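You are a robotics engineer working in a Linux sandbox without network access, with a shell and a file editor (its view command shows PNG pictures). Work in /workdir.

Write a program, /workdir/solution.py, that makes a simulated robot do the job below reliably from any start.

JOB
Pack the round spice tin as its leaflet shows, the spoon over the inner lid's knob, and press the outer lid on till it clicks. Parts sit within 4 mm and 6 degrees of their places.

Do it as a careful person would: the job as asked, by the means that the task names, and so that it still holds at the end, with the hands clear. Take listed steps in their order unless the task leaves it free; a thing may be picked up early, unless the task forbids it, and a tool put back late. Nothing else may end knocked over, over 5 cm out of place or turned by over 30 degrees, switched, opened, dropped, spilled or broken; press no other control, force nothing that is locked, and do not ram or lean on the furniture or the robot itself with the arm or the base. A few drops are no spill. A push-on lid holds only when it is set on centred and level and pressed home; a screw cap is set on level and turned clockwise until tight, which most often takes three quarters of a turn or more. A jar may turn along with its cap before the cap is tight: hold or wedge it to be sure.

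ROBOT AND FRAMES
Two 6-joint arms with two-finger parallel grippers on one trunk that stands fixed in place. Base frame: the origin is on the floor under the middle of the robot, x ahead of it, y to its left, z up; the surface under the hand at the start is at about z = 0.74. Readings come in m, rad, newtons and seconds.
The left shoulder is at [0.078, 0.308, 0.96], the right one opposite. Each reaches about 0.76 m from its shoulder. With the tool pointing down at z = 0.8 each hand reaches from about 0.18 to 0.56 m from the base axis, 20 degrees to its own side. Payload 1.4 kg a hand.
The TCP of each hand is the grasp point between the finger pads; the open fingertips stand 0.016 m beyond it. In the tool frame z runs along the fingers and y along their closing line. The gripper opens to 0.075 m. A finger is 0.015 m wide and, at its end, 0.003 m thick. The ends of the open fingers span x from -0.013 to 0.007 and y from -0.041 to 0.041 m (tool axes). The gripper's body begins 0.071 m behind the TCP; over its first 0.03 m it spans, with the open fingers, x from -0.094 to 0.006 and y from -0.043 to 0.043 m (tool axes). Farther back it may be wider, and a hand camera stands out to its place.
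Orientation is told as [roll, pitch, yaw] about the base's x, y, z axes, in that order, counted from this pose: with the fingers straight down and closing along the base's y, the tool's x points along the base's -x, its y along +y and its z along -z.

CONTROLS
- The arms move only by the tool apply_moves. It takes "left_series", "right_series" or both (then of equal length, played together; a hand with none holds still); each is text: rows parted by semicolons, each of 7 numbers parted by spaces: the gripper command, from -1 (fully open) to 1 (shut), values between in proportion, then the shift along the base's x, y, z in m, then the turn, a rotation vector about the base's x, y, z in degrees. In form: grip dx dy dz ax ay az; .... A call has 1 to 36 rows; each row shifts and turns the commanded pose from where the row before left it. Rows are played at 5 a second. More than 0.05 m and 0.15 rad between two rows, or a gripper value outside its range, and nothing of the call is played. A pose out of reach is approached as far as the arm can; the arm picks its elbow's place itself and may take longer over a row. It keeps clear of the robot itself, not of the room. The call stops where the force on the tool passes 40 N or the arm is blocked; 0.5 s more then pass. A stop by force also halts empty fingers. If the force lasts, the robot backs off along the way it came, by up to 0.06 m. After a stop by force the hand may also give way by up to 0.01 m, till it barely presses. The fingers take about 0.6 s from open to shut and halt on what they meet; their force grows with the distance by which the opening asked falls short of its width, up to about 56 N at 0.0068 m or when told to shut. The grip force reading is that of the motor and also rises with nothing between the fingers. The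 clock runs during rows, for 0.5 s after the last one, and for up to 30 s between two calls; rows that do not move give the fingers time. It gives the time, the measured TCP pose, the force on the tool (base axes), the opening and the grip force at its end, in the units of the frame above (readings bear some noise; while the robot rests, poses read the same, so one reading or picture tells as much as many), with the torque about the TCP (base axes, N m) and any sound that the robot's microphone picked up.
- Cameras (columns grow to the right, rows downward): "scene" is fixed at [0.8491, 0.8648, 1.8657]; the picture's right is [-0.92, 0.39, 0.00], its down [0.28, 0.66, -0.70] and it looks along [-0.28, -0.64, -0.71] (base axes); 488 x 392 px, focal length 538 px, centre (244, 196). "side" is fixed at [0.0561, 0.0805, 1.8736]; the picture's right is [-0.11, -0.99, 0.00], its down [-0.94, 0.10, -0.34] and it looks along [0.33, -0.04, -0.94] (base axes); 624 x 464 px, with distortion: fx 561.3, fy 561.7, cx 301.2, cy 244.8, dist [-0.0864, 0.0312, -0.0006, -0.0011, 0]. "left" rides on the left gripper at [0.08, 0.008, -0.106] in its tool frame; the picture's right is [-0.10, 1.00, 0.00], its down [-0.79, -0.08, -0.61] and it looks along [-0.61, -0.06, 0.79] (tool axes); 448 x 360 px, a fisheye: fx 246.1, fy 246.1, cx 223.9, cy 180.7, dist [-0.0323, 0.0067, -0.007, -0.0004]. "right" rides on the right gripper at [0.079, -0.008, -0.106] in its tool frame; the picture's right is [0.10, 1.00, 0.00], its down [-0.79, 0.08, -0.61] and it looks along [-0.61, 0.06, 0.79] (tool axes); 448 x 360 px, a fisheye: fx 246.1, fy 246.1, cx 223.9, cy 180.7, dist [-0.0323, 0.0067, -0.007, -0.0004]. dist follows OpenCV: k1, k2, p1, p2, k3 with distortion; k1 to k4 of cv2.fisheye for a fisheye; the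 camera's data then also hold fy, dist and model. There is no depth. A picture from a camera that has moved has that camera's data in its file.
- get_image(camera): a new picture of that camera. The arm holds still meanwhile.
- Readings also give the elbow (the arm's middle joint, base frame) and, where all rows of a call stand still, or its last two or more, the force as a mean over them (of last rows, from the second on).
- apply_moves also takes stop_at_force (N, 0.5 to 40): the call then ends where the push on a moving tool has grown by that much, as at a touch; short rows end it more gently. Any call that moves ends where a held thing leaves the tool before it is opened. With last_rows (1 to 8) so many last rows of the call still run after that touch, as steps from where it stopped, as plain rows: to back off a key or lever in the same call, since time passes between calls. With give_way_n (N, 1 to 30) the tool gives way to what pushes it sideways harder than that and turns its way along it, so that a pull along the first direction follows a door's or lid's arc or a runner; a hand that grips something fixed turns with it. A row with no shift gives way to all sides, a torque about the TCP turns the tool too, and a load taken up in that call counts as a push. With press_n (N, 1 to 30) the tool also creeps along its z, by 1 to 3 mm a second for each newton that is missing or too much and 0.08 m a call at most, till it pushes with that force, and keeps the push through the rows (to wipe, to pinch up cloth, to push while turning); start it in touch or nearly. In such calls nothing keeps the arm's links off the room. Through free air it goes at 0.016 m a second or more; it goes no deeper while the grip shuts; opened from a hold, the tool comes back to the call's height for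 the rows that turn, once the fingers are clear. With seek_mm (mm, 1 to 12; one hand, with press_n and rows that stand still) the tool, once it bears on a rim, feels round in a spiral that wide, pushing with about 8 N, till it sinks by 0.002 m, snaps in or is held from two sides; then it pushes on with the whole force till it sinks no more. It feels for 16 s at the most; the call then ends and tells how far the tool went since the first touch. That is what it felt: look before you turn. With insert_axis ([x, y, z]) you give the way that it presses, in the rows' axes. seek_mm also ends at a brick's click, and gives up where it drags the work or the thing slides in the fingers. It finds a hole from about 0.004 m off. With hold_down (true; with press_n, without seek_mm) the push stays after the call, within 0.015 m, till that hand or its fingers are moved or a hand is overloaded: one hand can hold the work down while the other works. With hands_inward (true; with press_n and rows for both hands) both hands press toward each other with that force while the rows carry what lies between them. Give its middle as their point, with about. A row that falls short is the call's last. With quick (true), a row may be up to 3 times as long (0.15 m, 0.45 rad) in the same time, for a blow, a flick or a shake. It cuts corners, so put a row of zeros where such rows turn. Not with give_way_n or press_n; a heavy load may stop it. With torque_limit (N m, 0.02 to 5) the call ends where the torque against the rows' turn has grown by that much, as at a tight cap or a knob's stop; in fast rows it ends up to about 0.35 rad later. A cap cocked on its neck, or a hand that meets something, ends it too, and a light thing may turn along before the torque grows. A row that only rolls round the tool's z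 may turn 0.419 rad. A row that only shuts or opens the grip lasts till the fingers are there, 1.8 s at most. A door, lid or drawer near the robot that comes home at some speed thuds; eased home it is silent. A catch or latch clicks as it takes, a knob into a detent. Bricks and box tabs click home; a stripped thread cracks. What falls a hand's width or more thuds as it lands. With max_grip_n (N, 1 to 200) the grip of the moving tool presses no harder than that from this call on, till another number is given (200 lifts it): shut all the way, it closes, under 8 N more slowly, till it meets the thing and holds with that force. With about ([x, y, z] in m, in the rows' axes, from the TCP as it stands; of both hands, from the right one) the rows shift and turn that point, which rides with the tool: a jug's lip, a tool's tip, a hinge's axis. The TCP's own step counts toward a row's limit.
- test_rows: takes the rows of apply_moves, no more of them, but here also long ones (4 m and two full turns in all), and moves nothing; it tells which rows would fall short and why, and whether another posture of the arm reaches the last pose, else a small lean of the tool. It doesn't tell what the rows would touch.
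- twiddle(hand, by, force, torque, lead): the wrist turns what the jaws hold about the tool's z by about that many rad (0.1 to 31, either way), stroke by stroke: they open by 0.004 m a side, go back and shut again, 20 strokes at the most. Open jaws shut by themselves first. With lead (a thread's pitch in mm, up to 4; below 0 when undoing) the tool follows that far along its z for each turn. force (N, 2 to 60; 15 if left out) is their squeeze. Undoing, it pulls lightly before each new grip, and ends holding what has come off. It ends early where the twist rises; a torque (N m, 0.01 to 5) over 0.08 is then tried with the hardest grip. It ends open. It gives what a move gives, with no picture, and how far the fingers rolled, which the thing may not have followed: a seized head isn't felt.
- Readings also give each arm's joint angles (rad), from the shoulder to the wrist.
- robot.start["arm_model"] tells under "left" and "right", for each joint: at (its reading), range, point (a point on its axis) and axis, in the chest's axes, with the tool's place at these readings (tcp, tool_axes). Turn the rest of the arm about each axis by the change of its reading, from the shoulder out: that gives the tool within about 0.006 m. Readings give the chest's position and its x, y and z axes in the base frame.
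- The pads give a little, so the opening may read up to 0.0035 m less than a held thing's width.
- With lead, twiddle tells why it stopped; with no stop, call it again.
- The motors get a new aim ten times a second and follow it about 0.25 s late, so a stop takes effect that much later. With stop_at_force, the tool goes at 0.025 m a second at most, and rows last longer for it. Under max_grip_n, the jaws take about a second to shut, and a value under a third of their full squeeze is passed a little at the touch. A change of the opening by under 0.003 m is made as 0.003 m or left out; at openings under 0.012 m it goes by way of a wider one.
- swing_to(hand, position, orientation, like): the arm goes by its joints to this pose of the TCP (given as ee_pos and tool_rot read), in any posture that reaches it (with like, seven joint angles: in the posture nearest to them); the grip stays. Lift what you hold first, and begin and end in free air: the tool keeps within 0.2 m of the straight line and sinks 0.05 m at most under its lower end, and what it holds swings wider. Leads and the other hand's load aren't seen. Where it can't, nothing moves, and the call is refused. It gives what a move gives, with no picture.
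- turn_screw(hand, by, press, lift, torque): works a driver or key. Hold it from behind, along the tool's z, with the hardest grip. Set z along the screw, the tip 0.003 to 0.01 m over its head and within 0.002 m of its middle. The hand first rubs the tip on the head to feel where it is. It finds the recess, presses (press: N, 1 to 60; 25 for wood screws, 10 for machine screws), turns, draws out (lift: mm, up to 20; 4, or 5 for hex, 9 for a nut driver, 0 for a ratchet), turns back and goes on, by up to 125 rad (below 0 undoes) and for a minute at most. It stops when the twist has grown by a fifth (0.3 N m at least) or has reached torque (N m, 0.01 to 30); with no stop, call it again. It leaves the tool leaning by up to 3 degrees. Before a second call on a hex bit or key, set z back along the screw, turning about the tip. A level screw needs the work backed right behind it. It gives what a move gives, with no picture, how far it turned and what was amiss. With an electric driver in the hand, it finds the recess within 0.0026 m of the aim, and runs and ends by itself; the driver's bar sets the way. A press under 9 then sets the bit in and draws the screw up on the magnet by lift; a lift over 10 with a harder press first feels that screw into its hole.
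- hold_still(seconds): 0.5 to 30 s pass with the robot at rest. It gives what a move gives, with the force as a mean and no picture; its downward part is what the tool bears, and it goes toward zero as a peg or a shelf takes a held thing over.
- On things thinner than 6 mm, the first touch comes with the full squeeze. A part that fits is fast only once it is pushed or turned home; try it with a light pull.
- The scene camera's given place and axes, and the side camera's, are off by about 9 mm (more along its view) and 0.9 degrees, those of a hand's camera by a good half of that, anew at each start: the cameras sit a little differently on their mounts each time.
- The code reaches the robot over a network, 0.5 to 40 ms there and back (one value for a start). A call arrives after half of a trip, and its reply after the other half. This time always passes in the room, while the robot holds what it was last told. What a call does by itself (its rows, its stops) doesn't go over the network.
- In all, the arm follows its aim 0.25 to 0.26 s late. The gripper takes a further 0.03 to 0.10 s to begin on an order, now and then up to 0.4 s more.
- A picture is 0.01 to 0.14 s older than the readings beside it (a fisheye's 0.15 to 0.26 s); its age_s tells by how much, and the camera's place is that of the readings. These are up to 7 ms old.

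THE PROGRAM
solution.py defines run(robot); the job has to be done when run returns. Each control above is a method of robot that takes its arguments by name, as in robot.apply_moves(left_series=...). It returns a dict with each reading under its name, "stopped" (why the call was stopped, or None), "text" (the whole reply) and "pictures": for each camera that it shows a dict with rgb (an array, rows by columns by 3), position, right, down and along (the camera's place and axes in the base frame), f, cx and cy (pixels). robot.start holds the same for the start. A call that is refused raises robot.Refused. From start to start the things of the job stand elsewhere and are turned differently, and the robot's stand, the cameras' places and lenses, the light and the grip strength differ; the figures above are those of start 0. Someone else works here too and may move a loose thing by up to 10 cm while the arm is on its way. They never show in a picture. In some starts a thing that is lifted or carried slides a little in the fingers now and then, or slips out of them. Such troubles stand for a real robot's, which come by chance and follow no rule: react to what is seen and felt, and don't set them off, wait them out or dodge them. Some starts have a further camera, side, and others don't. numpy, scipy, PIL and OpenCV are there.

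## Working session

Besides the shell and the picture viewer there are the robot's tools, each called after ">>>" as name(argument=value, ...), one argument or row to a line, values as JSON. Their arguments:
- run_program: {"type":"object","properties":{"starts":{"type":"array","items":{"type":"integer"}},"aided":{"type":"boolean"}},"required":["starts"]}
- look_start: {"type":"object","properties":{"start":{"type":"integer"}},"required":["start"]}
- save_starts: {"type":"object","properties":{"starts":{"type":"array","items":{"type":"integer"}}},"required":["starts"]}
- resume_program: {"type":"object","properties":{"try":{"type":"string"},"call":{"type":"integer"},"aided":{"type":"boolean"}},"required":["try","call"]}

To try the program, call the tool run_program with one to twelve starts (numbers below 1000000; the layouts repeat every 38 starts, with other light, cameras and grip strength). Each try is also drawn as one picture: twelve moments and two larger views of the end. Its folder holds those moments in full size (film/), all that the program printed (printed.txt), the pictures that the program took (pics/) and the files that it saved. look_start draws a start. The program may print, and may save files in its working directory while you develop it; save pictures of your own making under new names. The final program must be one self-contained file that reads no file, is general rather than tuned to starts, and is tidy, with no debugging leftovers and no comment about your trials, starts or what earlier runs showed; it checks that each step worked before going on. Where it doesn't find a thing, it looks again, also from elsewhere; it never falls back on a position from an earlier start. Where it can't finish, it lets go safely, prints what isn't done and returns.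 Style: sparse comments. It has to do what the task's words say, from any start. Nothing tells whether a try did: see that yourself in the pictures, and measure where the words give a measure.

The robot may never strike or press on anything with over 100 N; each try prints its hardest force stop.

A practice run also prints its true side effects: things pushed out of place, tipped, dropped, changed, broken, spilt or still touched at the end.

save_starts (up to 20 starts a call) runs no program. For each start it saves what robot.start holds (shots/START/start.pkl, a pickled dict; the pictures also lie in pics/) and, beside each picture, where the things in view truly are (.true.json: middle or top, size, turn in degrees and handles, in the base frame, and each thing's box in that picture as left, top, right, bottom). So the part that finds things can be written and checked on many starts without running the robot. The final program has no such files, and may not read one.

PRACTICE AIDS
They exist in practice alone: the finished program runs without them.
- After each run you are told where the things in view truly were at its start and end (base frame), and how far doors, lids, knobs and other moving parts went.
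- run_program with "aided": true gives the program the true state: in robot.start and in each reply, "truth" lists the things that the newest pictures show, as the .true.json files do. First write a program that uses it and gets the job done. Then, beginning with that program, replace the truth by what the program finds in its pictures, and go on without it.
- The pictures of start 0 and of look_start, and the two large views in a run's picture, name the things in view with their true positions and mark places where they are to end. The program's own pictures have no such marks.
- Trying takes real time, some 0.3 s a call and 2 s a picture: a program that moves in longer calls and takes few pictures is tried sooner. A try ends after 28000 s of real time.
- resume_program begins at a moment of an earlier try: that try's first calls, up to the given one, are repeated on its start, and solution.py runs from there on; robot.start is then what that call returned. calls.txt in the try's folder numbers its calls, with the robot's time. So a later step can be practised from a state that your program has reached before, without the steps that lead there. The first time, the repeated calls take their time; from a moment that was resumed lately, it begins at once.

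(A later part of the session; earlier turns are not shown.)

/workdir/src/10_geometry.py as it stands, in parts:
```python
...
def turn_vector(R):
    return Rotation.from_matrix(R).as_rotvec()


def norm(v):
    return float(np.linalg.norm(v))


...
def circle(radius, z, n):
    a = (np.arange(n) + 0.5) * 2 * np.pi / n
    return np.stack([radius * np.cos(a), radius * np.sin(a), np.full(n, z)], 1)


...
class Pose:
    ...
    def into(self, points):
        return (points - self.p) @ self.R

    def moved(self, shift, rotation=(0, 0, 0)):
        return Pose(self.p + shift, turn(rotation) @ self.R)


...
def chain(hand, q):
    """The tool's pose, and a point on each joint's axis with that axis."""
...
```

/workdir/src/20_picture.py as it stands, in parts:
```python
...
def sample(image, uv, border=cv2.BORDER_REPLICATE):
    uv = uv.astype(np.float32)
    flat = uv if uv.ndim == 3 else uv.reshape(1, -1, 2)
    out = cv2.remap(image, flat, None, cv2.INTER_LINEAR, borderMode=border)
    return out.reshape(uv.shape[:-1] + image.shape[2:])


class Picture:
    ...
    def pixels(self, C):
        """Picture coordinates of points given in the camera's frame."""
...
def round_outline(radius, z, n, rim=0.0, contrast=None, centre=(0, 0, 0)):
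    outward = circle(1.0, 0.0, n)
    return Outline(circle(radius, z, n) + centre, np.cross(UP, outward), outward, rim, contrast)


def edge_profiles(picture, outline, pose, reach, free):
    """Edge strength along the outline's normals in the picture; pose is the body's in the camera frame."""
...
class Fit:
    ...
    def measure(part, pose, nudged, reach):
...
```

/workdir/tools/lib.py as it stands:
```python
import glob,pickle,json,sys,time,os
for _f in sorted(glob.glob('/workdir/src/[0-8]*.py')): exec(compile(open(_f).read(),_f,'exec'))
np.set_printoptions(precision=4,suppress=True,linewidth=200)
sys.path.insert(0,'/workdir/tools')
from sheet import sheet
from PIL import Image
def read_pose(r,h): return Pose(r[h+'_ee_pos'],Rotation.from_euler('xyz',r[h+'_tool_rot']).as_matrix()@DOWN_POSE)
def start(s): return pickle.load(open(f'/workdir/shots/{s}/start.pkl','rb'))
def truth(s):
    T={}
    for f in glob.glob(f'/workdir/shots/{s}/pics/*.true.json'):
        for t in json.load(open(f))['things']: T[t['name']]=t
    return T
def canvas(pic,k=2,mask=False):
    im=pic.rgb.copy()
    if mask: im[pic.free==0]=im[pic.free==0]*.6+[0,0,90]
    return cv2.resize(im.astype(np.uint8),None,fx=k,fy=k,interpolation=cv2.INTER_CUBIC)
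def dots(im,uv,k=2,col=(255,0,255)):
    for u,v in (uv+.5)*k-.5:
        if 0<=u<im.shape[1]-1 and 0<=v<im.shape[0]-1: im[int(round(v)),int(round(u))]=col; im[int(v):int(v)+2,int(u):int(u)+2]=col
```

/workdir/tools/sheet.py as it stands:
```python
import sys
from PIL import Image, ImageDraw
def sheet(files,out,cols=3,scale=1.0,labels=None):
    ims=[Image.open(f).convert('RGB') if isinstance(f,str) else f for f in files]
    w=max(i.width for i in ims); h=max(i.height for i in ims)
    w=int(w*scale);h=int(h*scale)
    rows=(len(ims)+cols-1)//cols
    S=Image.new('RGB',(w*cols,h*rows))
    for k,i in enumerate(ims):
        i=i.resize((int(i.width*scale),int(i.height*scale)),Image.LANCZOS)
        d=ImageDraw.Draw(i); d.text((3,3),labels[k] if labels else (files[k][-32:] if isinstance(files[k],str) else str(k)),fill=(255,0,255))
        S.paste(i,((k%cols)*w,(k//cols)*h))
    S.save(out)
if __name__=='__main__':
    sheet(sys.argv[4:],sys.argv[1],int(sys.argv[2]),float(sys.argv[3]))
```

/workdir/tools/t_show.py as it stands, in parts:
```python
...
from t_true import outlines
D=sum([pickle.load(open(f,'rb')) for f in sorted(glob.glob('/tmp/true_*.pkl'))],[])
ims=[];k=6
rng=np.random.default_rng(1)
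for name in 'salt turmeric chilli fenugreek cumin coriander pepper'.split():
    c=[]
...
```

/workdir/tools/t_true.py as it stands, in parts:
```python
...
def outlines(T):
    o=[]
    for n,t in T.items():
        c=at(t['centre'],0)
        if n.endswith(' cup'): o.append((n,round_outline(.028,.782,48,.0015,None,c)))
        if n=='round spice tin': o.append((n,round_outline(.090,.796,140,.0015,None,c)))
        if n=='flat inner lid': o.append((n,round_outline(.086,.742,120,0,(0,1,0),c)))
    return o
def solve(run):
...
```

View /workdir/view/a.png

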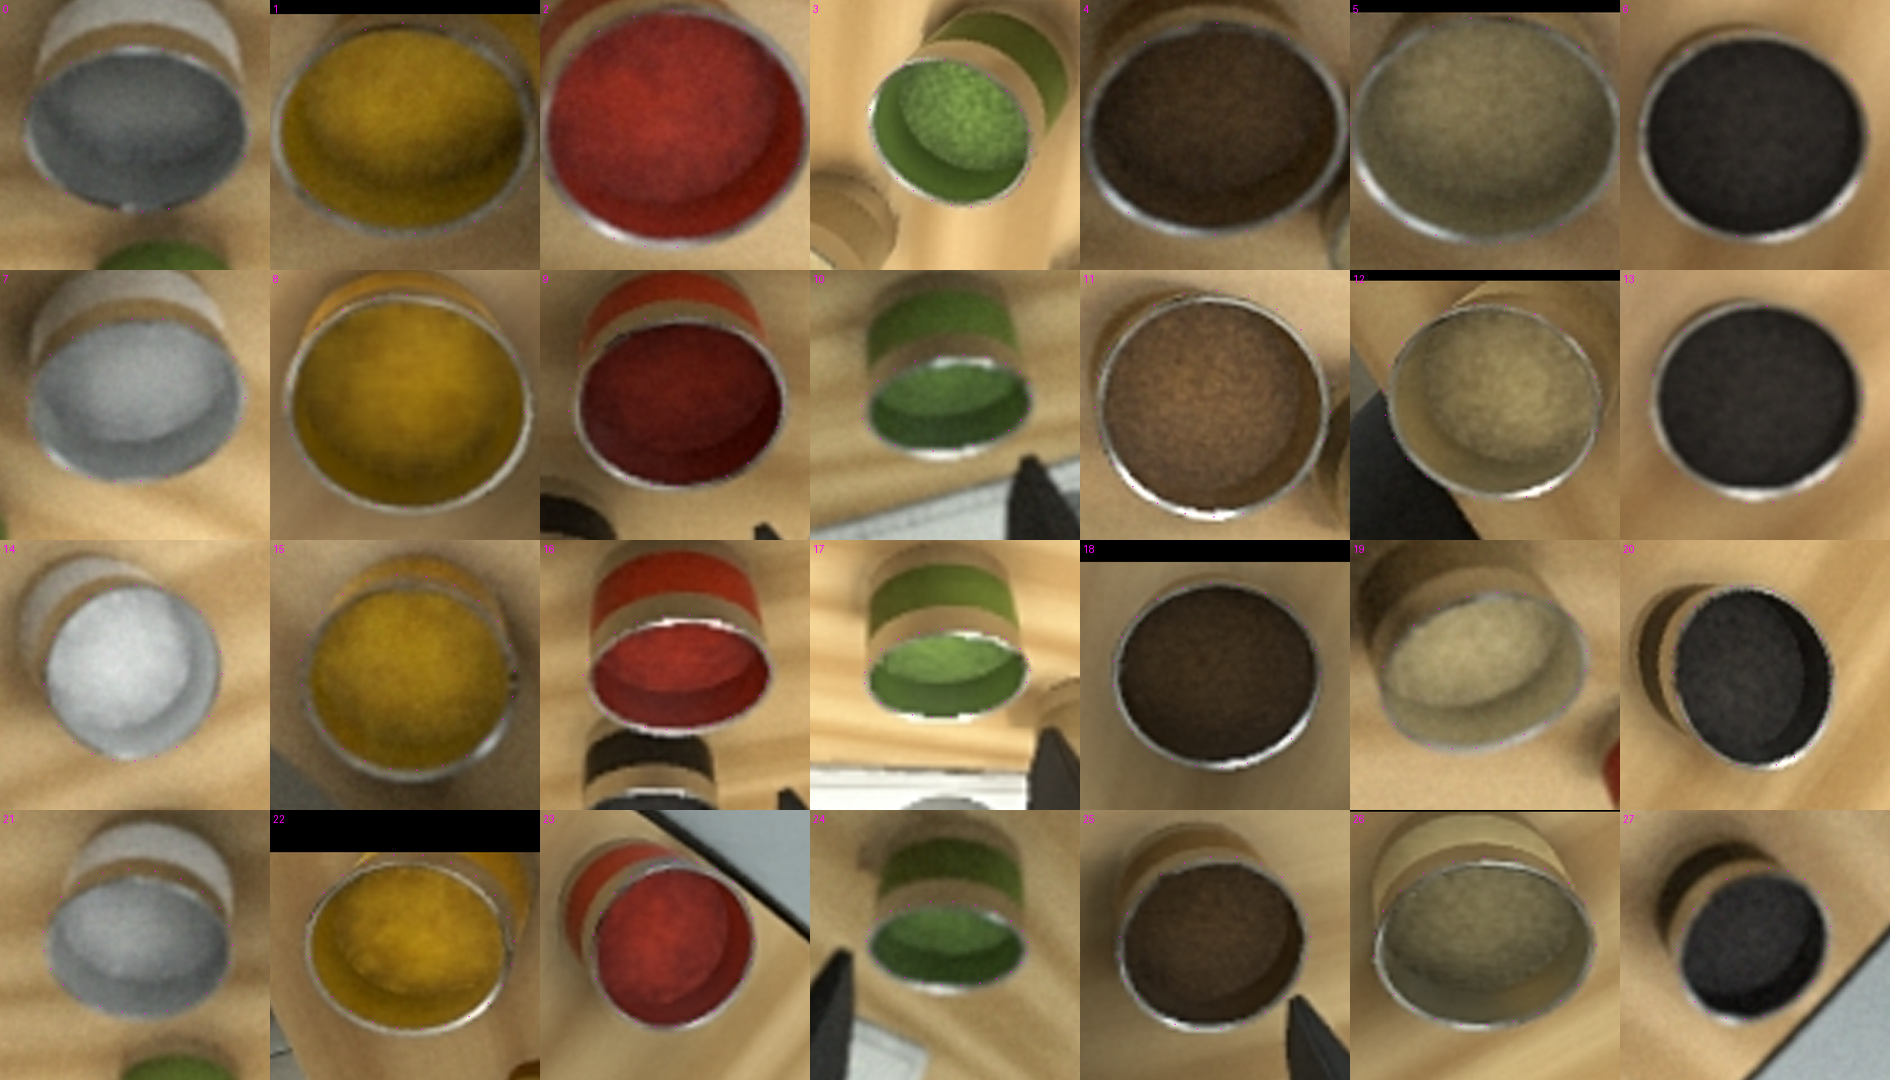

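```bash
cd /workdir/tools; cat > t_prof.py <<'E'
from lib import *
D=sum([pickle.load(open(f,'rb')) for f in sorted(glob.glob('/tmp/true_*.pkl'))],[])
np.set_printoptions(precision=0)
def prof(name,R,z,rr,maxd):
    acc=[]
    for d in D:
        if name in d['names'] and d['seen'][d['names'].index(name)]>.9:
            P=at(d['T'][name]['centre'],z)
            if norm(P-d['cam'].p)>maxd: continue
            p=d['pic']; o=round_outline(R,0,96,.0015 if 'lid' not in name else 0)
            f=Fit([(p,o,None)],lambda x:[d['cam'].inv()@Pose(P+[x[0],x[1],0])],[.003,.003]); P=P+[*f.x,0]
            acc.append(np.median(sample(p.rgb,p.pixels(d['cam'].into(np.array([circle(r,0,96) for r in rr])+P))),1))
    A=np.mean(acc,0); print(name,len(acc)); print('  r',' '.join('%5.1f'%(r*1000) for r in rr))
    for c in (0,2): print('  '+'RGB'[c],' '.join('%5.0f'%v for v in A[:,c]))
for name in 'salt turmeric chilli fenugreek cumin coriander pepper'.split(): prof(name+' cup',.028,.782,np.arange(.024,.0311,.0005),.27)
prof('round spice tin',.09,.796,np.arange(.085,.0941,.0005),.27)
prof('flat inner lid',.086,.742,np.arange(.083,.0901,.0005),.4)
E
python3 t_prof.py
```

```text
salt cup 22
  r  24.0  24.5  25.0  25.5  26.0  26.5  27.0  27.5  28.0  28.5  29.0  29.5  30.0  30.5  31.0
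  R   130   131   132   133   132   132   133   135   140   144   148   152   154   156   159
  B   130   130   129   127   123   118   113   107   103   100    97    94    93    92    91
turmeric cup 43
  r  24.0  24.5  25.0  25.5  26.0  26.5  27.0  27.5  28.0  28.5  29.0  29.5  30.0  30.5  31.0
  R   113   115   117   118   119   120   122   123   126   129   131   132   132   132   133
  B    22    25    31    39    48    56    61    65    69    73    74    74    73    72    71
chilli cup 12
  r  24.0  24.5  25.0  25.5  26.0  26.5  27.0  27.5  28.0  28.5  29.0  29.5  30.0  30.5  31.0
  R    97    98   100   101   102   106   115   125   132   138   142   145   147   147   145
  B    26    27    28    31    40    52    69    84    92    96    94    91    89    86    85
fenugreek cup 3
  r  24.0  24.5  25.0  25.5  26.0  26.5  27.0  27.5  28.0  28.5  29.0  29.5  30.0  30.5  31.0
  R    84    87    91    97   104   117   134   151   166   175   184   191   195   198   199
  B    54    57    61    66    74    85    98   108   117   125   126   125   121   118   115
cumin cup 34
  r  24.0  24.5  25.0  25.5  26.0  26.5  27.0  27.5  28.0  28.5  29.0  29.5  30.0  30.5  31.0
  R    62    63    65    71    83    97   110   119   127   134   139   143   145   146   146
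  B    31    33    37    44    57    70    80    87    91    91    91    90    88    86    84
coriander cup 25
  r  24.0  24.5  25.0  25.5  26.0  26.5  27.0  27.5  28.0  28.5  29.0  29.5  30.0  30.5  31.0
  R    95    94    95    97   102   108   115   122   126   130   135   137   139   140   141
  B    58    59    61    65    71    78    84    88    88    86    85    84    82    81    80
pepper cup 7
  r  24.0  24.5  25.0  25.5  26.0  26.5  27.0  27.5  28.0  28.5  29.0  29.5  30.0  30.5  31.0
  R    32    33    35    42    55    74    95   112   126   138   146   151   156   159   160
  B    29    29    30    36    46    61    76    88    95    98    99    96    93    91    91
round spice tin 14
  r  85.0  85.5  86.0  86.5  87.0  87.5  88.0  88.5  89.0  89.5  90.0  90.5  91.0  91.5  92.0  92.5  93.0  93.5  94.0
  R   101   102   103   105   110   117   125   132   138   143   148   154   158   162   164   165   166   167   167
  B    93    93    94    95    97   100   104   107   108   107   105   104   102   100    98    96    94    93    92
flat inner lid 20
  r  83.0  83.5  84.0  84.5  85.0  85.5  86.0  86.5  87.0  87.5  88.0  88.5  89.0  89.5  90.0
  R   123   123   123   123   123   122   121   122   123   125   127   129   131   132   133
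  B   102   100    99    97    93    88    82    78    75    73    71    71    70    70    70
```

```bash
cd /workdir/tools; cat > t_err.py <<'E'
from lib import *
D=sum([pickle.load(open(f,'rb')) for f in sorted(glob.glob('/tmp/true_*.pkl'))],[])
np.set_printoptions(precision=1)
def basis(d,kind):
    h=d['h']; T,P,A=chain(h,d['q']); J=np.vstack([np.cross(A,T.p-P).T,A.T]); cols=[J*.02]
    W=P[4]; masses=[(1.5,(P[1]+P[2])/2,2),(1.0,(P[2]+P[3])/2,3),(.6,(P[3]+P[4])/2,4),(1.0,W+T.R@[0,0,.06],6)]
    tau=np.array([sum(np.cross(c-P[j],[0,0,-9.8*m])@A[j] for m,c,n in masses if j<n) for j in range(6)])
    if 'g' in kind: cols.append(J[:,1:5]*tau[1:5]*[.002,.002,.01,.01])
    if 'm' in kind: cols+= [np.vstack([T.R*.0015,np.zeros((3,3))]),np.vstack([np.zeros((3,3)),T.R*.008])]
    if 'w' in kind: cols+= [np.vstack([np.eye(3)*.002,np.zeros((3,3))]),np.vstack([np.cross(np.eye(3),T.p-P[0]).T,np.eye(3)])*.004]
    if 'b' in kind: cols.append(J*np.tanh((d['qc']-d['q'])/.003)*.004)
    if 's' in kind: cols.append(J*np.sign(tau)*.004*(np.abs(tau)>.02))
    if 'k' in kind: cols.append(J*(d['q']-[.4,.5,1.4,1,1.57,0])*.01)
    return np.hstack(cols)
for run in sorted({d['run'] for d in D}):
  for h in SIDE:
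    S=[d for d in D if d['run']==run and d['h']==h and np.mean(d['match'])>.55 and len(d['names'])>=3]
    if len(S)<12: continue
    print(run,h,len(S),'raw',np.sqrt(np.mean([d['x']**2 for d in S],0))*1000)
    for kind in ('','m','gm','gmw','gmb','gmk','gmwbk'):
        B=[basis(d,kind) for d in S]; W=[np.linalg.inv(d['cov']+np.diag([.0007]*3+[.003]*3)**2) for d in S]
        def sol(idx): return np.linalg.solve(sum(B[i].T@W[i]@B[i] for i in idx)+np.eye(B[0].shape[1]),sum(B[i].T@W[i]@S[i]['x'] for i in idx))
        R=np.array([S[i]['x']-B[i]@sol([j for j in range(len(S)) if j!=i]) for i in range(len(S))])
        print('   %-6s'%kind,np.median(np.abs(R),0)*1480, sol(range(len(S))) if kind in('gmb',) else '')
E
python3 t_err.py
```

```text
006_start0 right 27 raw [ 4.3  4.1  4.1 16.8 20.5 62.6]
          [ 2.6  2.1  2.  10.4 10.9  7.6] 
   m      [ 2.2  2.2  1.8 11.7 12.6  7.1] 
   gm     [ 2.3  2.2  1.7 12.4 11.6  7.3] 
   gmw    [ 2.5  2.3  2.   7.8 11.6  7.3] 
   gmb    [ 1.7  2.1  2.1 12.2 10.   7.3] [-0.2 -0.3  0.1  0.8  0.5  2.6  0.  -0.2  0.8  1.1 -0.4  0.5 -0.7 -0.   0.3  0.9 -1.  -0.2 -0.3 -0.4 -0.1 -0.9]
   gmk    [ 2.5  2.3  1.8 11.8 10.9  8.4] 
   gmwbk  [2.6 2.3 2.  9.8 9.3 7.4] 
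006_start0 left 36 raw [ 2.8  2.   4.  20.3 19.5 38.4]
          [2.5 2.4 2.5 8.4 9.9 5.8] 
   m      [ 1.8  2.3  2.4  8.4 10.9  5.6] 
   gm     [1.3 2.2 2.4 6.2 9.6 5.4] 
   gmw    [1.6 1.9 2.  6.2 7.9 5.4] 
   gmb    [1.9 1.6 2.3 7.  9.6 5.2] [ 0.4 -0.9 -0.1  0.1  1.4  1.8  0.7 -0.1  1.2  1.1 -0.4 -0.3 -0.6 -0.6 -0.5 -0.7 -1.2 -0.5 -0.1 -0.4 -0.3 -1. ]
   gmk    [1.8 1.5 2.5 7.  9.6 7.7] 
   gmwbk  [1.5 1.7 1.8 6.8 9.8 6.3] 
006_start12 right 36 raw [ 3.4  4.7  2.3 79.5 17.9 12.3]
          [ 3.7  3.   2.6 10.5 10.2  6.1] 
   m      [ 3.2  3.4  2.3 11.3 11.2  6.7] 
   gm     [ 3.2  3.5  1.8 10.2 12.1  6.7] 
   gmw    [2.5 2.1 2.2 5.9 8.9 7.1] 
   gmb    [ 2.7  3.3  1.7 11.7 12.2  6.4] [ 0.8  1.  -1.4  1.9  3.6  0.2  0.1 -0.5  1.6 -0.2 -0.8  0.4 -0.3 -1.1  0.9  0.  -1.4 -0.4  0.  -0.1 -0.5 -1.4]
   gmk    [ 2.1  2.4  1.8 11.  10.2  8.9] 
   gmwbk  [1.6 1.4 2.  7.8 9.  5.9] 
006_start12 left 38 raw [ 2.   5.7  4.  21.4 33.9 14.5]
          [2.7 3.4 2.9 7.4 9.9 9.3] 
   m      [1.8 4.  2.6 8.1 8.8 8.7] 
   gm     [1.9 4.  2.8 6.4 8.7 8.7] 
   gmw    [1.5 2.8 1.9 8.3 6.8 9.8] 
   gmb    [2.  2.7 2.8 6.7 7.6 8.9] [-0.7  1.4  0.   1.7 -0.1 -0.1  0.  -2.7  0.2 -1.8 -0.3 -0.9 -4.5  0.4  0.6  0.2 -1.5 -0.5 -0.6 -1.  -0.5 -1.6]
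   gmk    [ 1.5  2.2  2.5  6.1  9.7 13.1] 
   gmwbk  [ 1.9  1.7  1.7  6.4  7.2 10.9] 
006_start21 right 31 raw [ 2.3  2.7  6.3 35.4 23.7 24.6]
          [ 1.9  2.1  2.8  6.6  8.6 10.8] 
   m      [ 1.9  2.5  3.   9.4  9.8 11.1] 
   gm     [ 1.5  2.5  2.6  7.8 11.1 10.8] 
   gmw    [ 1.4  2.4  2.2  6.5  9.9 11. ] 
   gmb    [ 1.7  2.7  2.5  7.9 10.8  9.5] [-0.3 -2.3  1.4 -1.7 -1.4 -1.1  0.9  0.5  0.8  3.2 -0.7  0.  -1.2  0.2 -0.8 -0.4 -1.3 -0.5 -0.6 -0.4 -0.7 -1.1]
   gmk    [1.8 2.5 2.5 7.8 9.9 9.3] 
   gmwbk  [1.8 2.5 2.4 5.  7.2 6.9] 
006_start21 left 38 raw [ 2.1  3.5  4.1 15.4 26.4 14. ]
          [2.4 2.9 2.1 9.3 4.8 8.5] 
   m      [1.5 3.1 1.4 7.4 5.3 8.3] 
   gm     [1.4 3.2 1.6 7.8 5.6 7.8] 
   gmw    [1.4 1.8 1.4 4.3 5.3 5.8] 
   gmb    [1.8 1.9 1.5 7.4 5.2 5.8] [-0.5  0.9 -0.9  1.1 -0.3  0.2  0.1 -0.2  0.8 -1.3 -1.  -0.3 -3.6  0.3  0.3 -0.  -1.1  0.1  0.4 -0.3 -0.5 -1.2]
   gmk    [1.5 2.3 1.8 7.4 5.  7.7] 
   gmwbk  [1.4 1.2 1.4 4.6 5.9 4.1] 
006_start7 right 31 raw [ 3.7  2.6  5.5 31.7 41.4 41.7]
          [ 3.7  3.4  3.  10.8  9.1  8.4] 
   m      [ 3.4  3.5  2.4  6.7 10.8  8.3] 
   gm     [3.8 3.2 2.6 6.7 7.6 7.4] 
   gmw    [ 2.7  2.8  2.9 10.2  8.6  7.5] 
   gmb    [3.  2.5 2.3 9.5 9.  6.5] [ 0.5 -0.7 -1.1 -0.4  1.1 -1.6  0.   1.8  1.5  1.4 -0.4  1.4  0.4  0.7 -1.4 -1.  -2.1 -0.  -0.5 -0.3 -0.8 -2.5]
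   gmk    [ 3.   1.9  2.6  8.3  6.5 10.2] 
   gmwbk  [ 2.7  2.2  2.6 10.6  8.5  7.9] 
006_start7 left 12 raw [ 5.3  6.8  6.4 42.5 52.8 48.5]
          [ 4.1  4.2  4.9  4.3 17.1  8. ] 
   m      [ 2.2  4.5  3.9 17.3  8.3 12.6] 
   gm     [ 1.5  5.1  2.2 13.  10.5  9.8] 
   gmw    [1.1 3.5 2.  6.  5.6 8.2] 
   gmb    [ 1.3  4.7  2.9 11.3 14.5  4.8] [ 1.  -4.5  1.9 -2.6  0.6  2.9  2.2  1.4 -0.3  1.8 -0.2  0.5 -0.8 -0.2 -1.6 -1.3 -0.7  0.5  0.4 -0.3 -0.8 -1.2]
   gmk    [ 1.7  5.   2.2 13.2  9.9  8. ] 
   gmwbk  [0.9 2.2 3.  6.7 5.1 4.3] 
```

```bash
cd /workdir/tools; cat >> t_err.py <<'E'
print('local')
out=[]
for a,b in zip(D[:-1],D[1:]):
    if a['run']==b['run'] and a['h']==b['h'] and norm(a['tool'].p-b['tool'].p)<.035 and norm(turn_vector(a['tool'].R@b['tool'].R.T))<.05 and min(np.mean(a['match']),np.mean(b['match']))>.55 and len(a['names'])>3:
        dx=b['x']-a['x']; T,P,A=chain(a['h'],a['q']); J=np.vstack([np.cross(A,T.p-P).T,A.T]); out.append((dx,np.linalg.solve(J,dx),np.sign(b['qc']-b['q'])-np.sign(a['qc']-a['q']),b['q']-a['q']))
        if len(out)%3==0: print(a['run'],a['h'],dx*1000,out[-1][1]*1000,out[-1][2],out[-1][3]*1000)
print(np.std([o[0] for o in out],0)*1000,np.std([o[1] for o in out],0)*1000)
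E
sed -i "s/for kind in ('','m'.*/for kind in ():/" t_err.py; python3 t_err.py | tail -32
```

```text
006_start0 left 36 raw [ 2.8  2.   4.  20.3 19.5 38.4]
006_start12 right 36 raw [ 3.4  4.7  2.3 79.5 17.9 12.3]
006_start12 left 38 raw [ 2.   5.7  4.  21.4 33.9 14.5]
006_start21 right 31 raw [ 2.3  2.7  6.3 35.4 23.7 24.6]
006_start21 left 38 raw [ 2.1  3.5  4.1 15.4 26.4 14. ]
006_start7 right 31 raw [ 3.7  2.6  5.5 31.7 41.4 41.7]
006_start7 left 12 raw [ 5.3  6.8  6.4 42.5 52.8 48.5]
local
006_start0 right [-2.9  4.3 -1.5 -3.5 -5.3  6.2] [14.2 -0.4  7.4 -8.6  6.2  8. ] [-2.  2. -2.  2.  0. -2.] [ -5.   2. -70.  47.   0.  -8.]
006_start0 left [-2.7 -1.8 -0.9  1.4  4.7  3.4] [ 6.8  4.6 -5.   5.9  2.6 10.6] [-2.  0.  0.  2.  0. -2.] [ -3.  36. -52.   0.  -2.   0.]
006_start0 left [-0.2 -0.7  0.3  0.   1.9  4.6] [ 1.5  1.7 -4.1  3.1  1.1  6.1] [ 0.  0.  0.  0. -2. -2.] [-15.   3.   0.  -7.  -2.  -5.]
006_start0 left [-0.8 -4.6 -0.2  0.8 -0.4 -6.6] [11.5  1.5 -1.2 -1.8  3.1  4.2] [-2.  0. -2.  2.  0. -2.] [-22.  -5.  -4.  19.  -9. -17.]
006_start0 left [-0.1 -3.2  0.1 -1.5 -4.2  2.4] [  5.4   6.5 -10.8   0.3   4.4   7. ] [ 0.  0.  0. -2.  0.  0.] [  6.  -2.  17. -26.   0.   7.]
006_start7 right [ 1.8  1.9  3.5 -4.4 -8.1 -6.5] [  4.4   4.5 -20.3  13.9  12.2   6.7] [ 0.  0.  0. -2.  0.  0.] [ 7. 23. -7. -1.  3.  7.]
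006_start7 right [  2.7  -0.5   0.5  11.5 -10.1 -12.5] [ -7.   -0.9   2.9 -15.9  -9.    9.5] [2. 0. 2. 0. 0. 0.] [  4.  -2.   2. -28.   0.   5.]
006_start7 right [ 3.8  0.9 -1.   1.1 -9.6 16.2] [ -3.    9.5  -7.6  -8.6  -6.2 -18.7] [0. 0. 0. 2. 2. 2.] [ 19.  14. -26.   0.   3.   3.]
006_start7 left [-0.4 -1.3  0.2 -1.5 -0.6  0.3] [ 2.2  2.7 -5.4  1.5  0.1  2.6] [ 0.  0. -2.  2.  0.  0.] [  0.  63. -96.  31.   0.   3.]
006_start7 left [-0.8 -3.1  1.5 -7.2 -5.9 -5.7] [ 5.3 -2.  -0.9 -6.5  0.2 -0.4] [-2. -2.  0. -2.  0. -2.] [ -5.  -4.  50. -31.   0.  -2.]
006_start12 right [-0.5 -2.  -1.   1.1  0.5 -4.8] [-5.6 -2.4  7.8 -5.2 -1.3 -0.8] [ 2.  2. -2.  2.  0.  0.] [  5.   7. -56.  35.   0.  12.]
006_start12 right [ -0.8   0.1  -1.5 -10.5   6.5  -0.3] [ 3.8  7.7 -7.   9.   7.5  2.3] [ 0. -2.  0.  2.  0.  0.] [ 16. -27.  77. -49.   3.  15.]
006_start12 right [ 2.4 -3.   0.7  3.   2.5  7.9] [-14.7   2.5  -6.    8.4 -14.4 -18.5] [2. 0. 0. 0. 2. 2.] [ 21. -10.   7.  -2.   4.  14.]
006_start12 right [ 1.2 -2.3 -0.1  1.   0.3 -5.6] [-9.3  2.6 -2.5 -0.  -1.5 -3.6] [ 0.  0. -2.  2.  0.  0.] [ 24. -12.   0.   9.   2.  19.]
006_start12 left [-2.9 -0.2  2.3 -1.1  9.9 13. ] [ 1.3 -3.  -6.5 21.3  0.3 15.2] [ 0.  0.  0. -2.  0. -2.] [-18. -33.  66. -15.   0.  -5.]
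006_start12 left [ 0.4  2.7 -0.7  1.9 -2.1  7.6] [ -4.9  -8.3  17.5 -10.3   2.9   2.5] [0. 0. 0. 0. 0. 2.] [   4.   54. -100.   45.    0.    2.]
006_start12 left [ -0.3  -3.    0.2  -9.1  -4.3 -18. ] [  4.6  -3.2   4.  -11.5  -1.3 -13.3] [ 0.  0.  0. -2.  0.  0.] [  2.  38. -19.  -9.   4.   1.]
006_start21 right [-2.2  3.3  2.7  4.6 -2.1  5.7] [ 7.1 -4.2 -2.8  2.9 -2.3  1.7] [-2.  0.  0.  0.  0. -2.] [ -8.  -5.  32. -29.   0.  -5.]
006_start21 right [-3.2  2.8 -2.3 -0.3 -5.7 -1. ] [ 14.9  -8.   18.9 -14.4   7.4  14.4] [ 0.  0. -2.  0.  0. -2.] [-24.   2.  -8.   6.  -2. -16.]
006_start21 right [-5.   5.6  2.1  0.  -4.3  8.5] [18.6 -3.6 -2.1  3.6  3.2 10.1] [-2.  0.  0.  0.  0. -2.] [-24.  33. -59.  12.   0. -20.]
006_start21 left [ 1.8 -0.6 -0.1 -0.4  6.8 -0.7] [ -1.6  19.8 -33.6  20.4  -3.5  -1.9] [0. 0. 0. 0. 0. 0.] [-16.   0.   0.   2.   0. -14.]
006_start21 left [1.2 1.5 0.4 0.  1.2 4. ] [-6.3  3.3 -5.2  3.2 -0.5 -2.3] [2. 0. 0. 0. 0. 2.] [ 11. -11.   9.   4.   0.   7.]
006_start21 left [-0.8  0.6  0.7  4.6  0.9  2.6] [ 1.4 -0.6 -1.5  5.2  3.6  3.7] [-2.  0.  0.  0.  0.  0.] [ -9. -49.  49.   2.  -2.  -2.]
[2.1 2.5 1.6 8.4 7.7 7.7] [ 8.  13.4 23.1 19.9  7.3 10. ]
```

```bash
cd /workdir/tools; cat > t_err2.py <<'E'
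from lib import *
from scipy.optimize import least_squares
D=sum([pickle.load(open(f,'rb')) for f in sorted(glob.glob('/tmp/true_*.pkl'))],[])
np.set_printoptions(precision=1)
for d in D:
    T,P,A=chain(d['h'],d['q']); d['J']=np.vstack([np.cross(A,T.p-P).T,A.T]); W=P[4]; d['P']=P
    masses=[(1.5,(P[1]+P[2])/2,2),(1.0,(P[2]+P[3])/2,3),(.6,(P[3]+P[4])/2,4),(1.0,W+T.R@[0,0,.06],6)]
    d['tau']=np.array([sum(np.cross(c-P[j],[0,0,-9.8*m])@A[j] for m,c,n in masses if j<n) for j in range(6)])
    d['ok']=np.mean(d['match'])>.55 and len(d['names'])>=3
    d['S']=np.linalg.cholesky(np.linalg.inv(d['cov']+np.diag([.0005]*3+[.002]*3)**2)).T
spec=dict(off=np.full(6,.03),play=np.full(6,.005),grav=np.array([.003,.003,.015,.015]),mt=np.full(3,.0015),mr=np.full(3,.008),bt=np.full(3,.003),br=np.full(2,.005),gain=np.full(6,.015),sg=np.full(2,.005))
def fit(S,use,show):
    sig=np.concatenate([spec[k] for k in use]); cut=np.cumsum([len(spec[k]) for k in use])[:-1]
    def pred(z):
        v={k:np.zeros(len(s)) for k,s in spec.items()}; v.update(zip(use,np.split(z*sig,cut))); b=np.abs(v['play']+(.005 if 'play' in use else 0)); e=np.zeros(6); q=S[0]['q']; out=[]
        for d in S:
            e=np.clip(e-(d['q']-q),-b,b); q=d['q']; dq=v['off']+e+v['gain']*(q-[.4,.5,1.4,1,1.57,0]); dq[1:5]+=v['grav']*d['tau'][1:5]; dq[3:5]+=v['sg']*np.tanh(d['tau'][3:5]/.03); R=d['tool'].R; br=np.r_[v['br'],0]
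            out.append(d['J']@dq+np.r_[R@v['mt']+v['bt']+np.cross(br,d['tool'].p-d['P'][0]),R@v['mr']+br]-d['x'])
        return out,v,b
    r=least_squares(lambda z:np.concatenate([d['S']@e for d,e in zip(S,pred(z)[0]) if d['ok']]+[z]),np.zeros(len(sig)),loss='soft_l1',f_scale=2,diff_step=1e-3,x_scale=1)
    E,v,b=pred(r.x); E=np.array([e for d,e in zip(S,E) if d['ok']])
    print('  %-45s'%' '.join(use),'cost %5.0f'%r.cost,np.median(np.abs(E),0)*1480)
    if show: print('      ',{k:(np.round(a*1000,1).tolist()) for k,a in v.items() if k in use and k!='play'},'b',b*1000)
for run in sorted({d['run'] for d in D}):
  for h in SIDE:
    S=[d for d in D if d['run']==run and d['h']==h]
    if sum(d['ok'] for d in S)<20: continue
    print(run,h,sum(d['ok'] for d in S))
    base=['off','mt','mr']
    for ex in (['play'],['play','grav'],['play','grav','gain'],['play','grav','bt','br'],['play','grav','gain','bt','br','sg']): fit(S,base+ex,len(ex)==6)
E
python3 t_err2.py
```

```text
006_start0 right 27
  off mt mr play                                cost   274 [ 1.3  1.6  2.3 10.2  8.8  6.3]
  off mt mr play grav                           cost   266 [ 1.5  1.8  2.3 10.2  8.3  6.4]
  off mt mr play grav gain                      cost   256 [1.5 1.5 2.  9.1 9.5 7.1]
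  off mt mr play grav bt br                     cost   207 [1.4 1.5 2.1 6.4 7.1 6. ]
  off mt mr play grav gain bt br sg             cost   193 [2.  1.3 2.1 7.1 7.2 6.7]
       {'off': [7.1, -2.0, 4.6, 17.5, 4.3, 67.7], 'grav': [0.3, -0.1, 1.9, 2.3], 'mt': [-1.2, 0.9, -2.3], 'mr': [4.5, 4.8, 2.3], 'bt': [4.5, -5.1, -4.6], 'br': [6.7, -16.3], 'gain': [0.5, 7.9, 4.4, 11.5, -3.6, -0.9], 'sg': [5.0, 0.6]} b [3.2 4.9 4.  3.3 1.6 3. ]
006_start0 left 36
  off mt mr play                                cost   318 [ 1.9  1.4  2.   5.8 10.2  5.4]
  off mt mr play grav                           cost   290 [1.6 1.4 1.9 6.5 9.5 5.2]
  off mt mr play grav gain                      cost   286 [1.4 1.4 1.8 5.8 8.7 5.4]
  off mt mr play grav bt br                     cost   241 [1.3 1.5 1.6 6.2 9.8 4.6]
  off mt mr play grav gain bt br sg             cost   233 [1.  1.4 1.6 5.7 9.4 4.1]
       {'off': [3.8, 1.4, 20.3, -5.6, 22.4, 36.2], 'grav': [-0.4, -2.9, 27.5, -0.2], 'mt': [-0.3, 0.4, -0.8], 'mr': [-1.1, -5.3, -2.6], 'bt': [-0.9, -2.8, -0.5], 'br': [2.4, -12.7], 'gain': [-0.3, 18.0, 7.3, 19.2, 0.9, -0.4], 'sg': [-0.1, 2.7]} b [4.2 1.5 0.3 2.3 2.9 2.8]
006_start12 right 36
  off mt mr play                                cost   451 [ 2.3  2.7  1.9 10.5 11.3  5.8]
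  off mt mr play grav                           cost   429 [ 2.   2.9  1.8 10.9 10.4  6. ]
  off mt mr play grav gain                      cost   376 [ 1.4  1.6  1.8 10.7 10.5  7. ]
  off mt mr play grav bt br                     cost   274 [1.3 1.4 1.9 7.9 7.5 5.7]
  off mt mr play grav gain bt br sg             cost   265 [1.5 1.4 1.9 7.8 8.3 4.4]
       {'off': [17.4, 5.9, 40.2, 17.6, 70.0, 5.8], 'grav': [-0.3, -3.1, 17.0, 3.0], 'mt': [-1.6, -0.2, -2.2], 'mr': [-8.4, 2.4, 0.6], 'bt': [9.1, 5.4, -0.1], 'br': [4.3, -14.2], 'gain': [5.0, 11.6, -7.9, -3.4, -3.0, -1.9], 'sg': [2.5, 0.7]} b [3.9 1.7 0.5 1.2 2.9 3.1]
006_start12 left 38
  off mt mr play                                cost   463 [1.5 2.  2.5 6.7 6.8 9.8]
  off mt mr play grav                           cost   445 [1.3 1.5 2.3 6.8 6.  9.4]
  off mt mr play grav gain                      cost   424 [1.2 1.2 2.4 7.  6.3 9.6]
  off mt mr play grav bt br                     cost   319 [1.1 1.2 1.6 5.4 5.  8.9]
  off mt mr play grav gain bt br sg             cost   312 [1.2 1.1 1.7 5.7 5.  8.6]
       {'off': [-6.4, 18.0, -24.3, 36.0, -16.9, 6.1], 'grav': [0.7, 0.7, -3.8, 2.3], 'mt': [-0.9, 0.3, -5.0], 'mr': [0.8, -2.1, -0.7], 'bt': [3.8, 0.5, 1.3], 'br': [12.1, -11.2], 'gain': [-2.3, 4.5, 4.2, -5.8, -0.9, 1.9], 'sg': [4.7, 0.4]} b [4.5 2.8 1.8 1.8 2.1 4.1]
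006_start21 right 31
  off mt mr play                                cost   356 [1.6 2.9 2.7 6.7 7.9 8.2]
  off mt mr play grav                           cost   301 [1.8 2.7 2.7 7.5 9.7 7.8]
  off mt mr play grav gain                      cost   292 [1.7 2.8 2.6 6.5 9.  6.7]
  off mt mr play grav bt br                     cost   252 [1.5 2.3 1.9 6.1 6.4 8. ]
  off mt mr play grav gain bt br sg             cost   240 [1.3 2.2 2.  5.  4.9 4.3]
       {'off': [-4.1, -19.1, -9.8, -21.6, -20.6, -24.1], 'grav': [2.3, 0.8, 1.2, 4.7], 'mt': [-1.2, 0.7, -1.3], 'mr': [1.9, -2.7, -2.4], 'bt': [-6.6, -3.2, -1.1], 'br': [10.4, -4.9], 'gain': [-5.3, -6.7, 4.9, -3.9, -12.7, -2.4], 'sg': [0.8, 0.6]} b [5.7 3.6 4.1 1.1 2.9 4.4]
006_start21 left 38
  off mt mr play                                cost   369 [1.8 1.8 1.2 5.3 5.1 3.8]
  off mt mr play grav                           cost   354 [2.1 1.7 1.3 5.9 5.1 4.2]
  off mt mr play grav gain                      cost   302 [1.5 1.2 1.5 6.3 4.6 5.2]
  off mt mr play grav bt br                     cost   207 [1.1 1.  1.1 3.3 5.1 4.1]
  off mt mr play grav gain bt br sg             cost   196 [1.4 1.  1.2 3.6 4.8 3.5]
       {'off': [-5.3, 6.0, 19.9, 12.1, -20.7, 8.7], 'grav': [2.3, -4.6, 16.6, -0.6], 'mt': [-1.0, 0.3, -3.9], 'mr': [0.1, -2.7, -0.7], 'bt': [3.8, 0.9, 4.1], 'br': [8.0, -17.7], 'gain': [-3.9, -9.8, 7.3, 11.0, -2.5, -1.5], 'sg': [1.1, 0.4]} b [2.8 2.5 1.9 1.4 2.7 2.4]
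006_start7 right 31
  off mt mr play                                cost   495 [2.6 1.1 2.4 7.5 8.9 9.4]
  off mt mr play grav                           cost   458 [2.7 1.7 2.9 8.  9.  9. ]
  off mt mr play grav gain                      cost   451 [2.6 1.6 2.7 7.6 7.6 9.3]
  off mt mr play grav bt br                     cost   429 [2.3 1.1 2.9 8.6 9.8 8. ]
  off mt mr play grav gain bt br sg             cost   410 [2.  1.4 2.8 8.9 8.4 8.2]
       {'off': [2.0, -2.6, -7.9, -15.9, 23.8, -42.3], 'grav': [0.8, 1.9, 14.4, 5.1], 'mt': [-1.1, 2.1, -0.1], 'mr': [4.0, -13.8, -4.5], 'bt': [-2.6, 3.1, 1.7], 'br': [6.6, -9.9], 'gain': [-3.7, -7.3, -3.7, 4.1, -7.3, -0.7], 'sg': [4.2, 2.8]} b [5.3 2.1 1.9 1.5 4.  8.9]
```

```bash
cd /workdir/tools; cat > t_ba.py <<'E'
from lib import *
D=sum([pickle.load(open(f,'rb')) for f in sorted(glob.glob('/tmp/true_*.pkl'))],[])
D=[d for d in D if np.mean(d['match'])>.5 and len(d['names'])>=4]
np.set_printoptions(precision=2)
G={'round spice tin':[.090,.796,(0,1,0),140],'flat inner lid':[.086,.742,(0,1,0),120],'salt cup':[.028,.782,(0,1,0),48]}
for n in 'turmeric chilli fenugreek cumin coriander pepper'.split(): G[n+' cup']=[.0264,.782,(1,-.5,-1/6),48]
names=list(G); N=len(names)*2+3
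for it in range(4):
    H=np.zeros((N,N)); g=np.zeros(N); stats={n:[] for n in names}
    for d in D:
        p=d['pic']; parts=[(p,round_outline(G[n][0],G[n][1],G[n][3],0,G[n][2],at(d['T'][n]['centre'],0)),None) for n in d['names']]
        cam=lambda x: d['tool'].moved(x[:3],x[3:])@d['mount']
        f=Fit(parts,lambda x:[cam(x).inv()]*len(parts),[.01]*3+[.06]*3,(3,2,2),d['x']); d['x']=f.x; d['cov']=f.covariance; d['match']=f.match; d['cam']=cam(f.x)
        Js=[];os_=[];ws=[]
        for n,part,m in zip(d['names'],parts,f.match):
            pose=cam(f.x).inv(); J,o,w,seen=Fit.measure(part,pose,[cam(f.x+e).inv() for e in np.eye(6)*1e-6],2)
            uv,normal,*_=edge_profiles(p,part[1],pose,2,None); K=np.zeros((len(o),N)); i=names.index(n)
            for j,dv in enumerate((part[1].outward,UP)): K[:,2*i+j]=((p.pixels(pose.out(part[1].points+dv*1e-6))-uv)*normal).sum(1)*1e3
            K[:,-3]=((uv-p.centre)*normal).sum(1)/246; K[:,-2:]=normal
            Js.append(np.hstack([J,K])); os_.append(o); ws.append(w/(1+(o/.5)**2)**2); stats[n].append((m,np.median(np.abs(o[w>0])) if (w>0).any() else 9))
        J=np.vstack(Js);o=np.concatenate(os_);w=np.concatenate(ws); A=J.T@(w[:,None]*J); b=J.T@(w*o); Ai=np.linalg.inv(A[:6,:6]+np.eye(6)*1e-3)
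        H+=A[6:,6:]-A[6:,:6]@Ai@A[:6,6:]; g+=b[6:]-A[6:,:6]@Ai@b[:6]
    pr=np.ones(N)*.1; pr[2*names.index('cumin cup')+1]=1e4
    s=np.linalg.solve(H+np.diag(pr),g); print('intr',s[-3:],np.sqrt(np.diag(np.linalg.inv(H+np.diag(pr))))[-3:]); pr[-3:]=1e5; s=np.linalg.solve(H+np.diag(pr),g)
    for i,n in enumerate(names): G[n][0]+=s[2*i]*1e-3; G[n][1]+=s[2*i+1]*1e-3
    if it in(0,3):
        for n in names: print(n,np.array(G[n][:2])*1000,np.median(stats[n],0))
for d in D: d.pop('pic')
pickle.dump(D,open('/tmp/ba.pkl','wb'))
E
python3 t_ba.py
```

```text
intr [0.02 0.42 0.12] [0.14 0.26 0.22]
round spice tin [ 90.15 796.06] [0.94 0.24]
flat inner lid [ 85.81 742.75] [1.   0.18]
salt cup [ 27.88 782.33] [0.73 0.49]
turmeric cup [ 26.22 781.78] [0.65 0.6 ]
chilli cup [ 26.08 782.12] [0.81 0.42]
fenugreek cup [ 26.1  781.97] [0.73 0.48]
cumin cup [ 26.15 782.  ] [0.79 0.42]
coriander cup [ 26.2  782.06] [0.6  0.48]
pepper cup [ 26.05 782.12] [0.77 0.42]
intr [0.05 0.42 0.12] [0.13 0.25 0.21]
intr [0.06 0.44 0.11] [0.13 0.24 0.21]
intr [0.04 0.46 0.09] [0.13 0.24 0.2 ]
round spice tin [ 90.34 796.03] [0.94 0.23]
flat inner lid [ 85.61 743.52] [1.   0.12]
salt cup [ 27.76 782.69] [0.81 0.37]
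turmeric cup [ 25.78 781.64] [0.73 0.4 ]
chilli cup [ 25.71 782.29] [0.94 0.26]
fenugreek cup [ 25.68 781.97] [0.86 0.33]
cumin cup [ 25.81 782.  ] [0.94 0.25]
coriander cup [ 25.84 782.26] [0.67 0.39]
pepper cup [ 25.6 782.3] [0.98 0.26]
```

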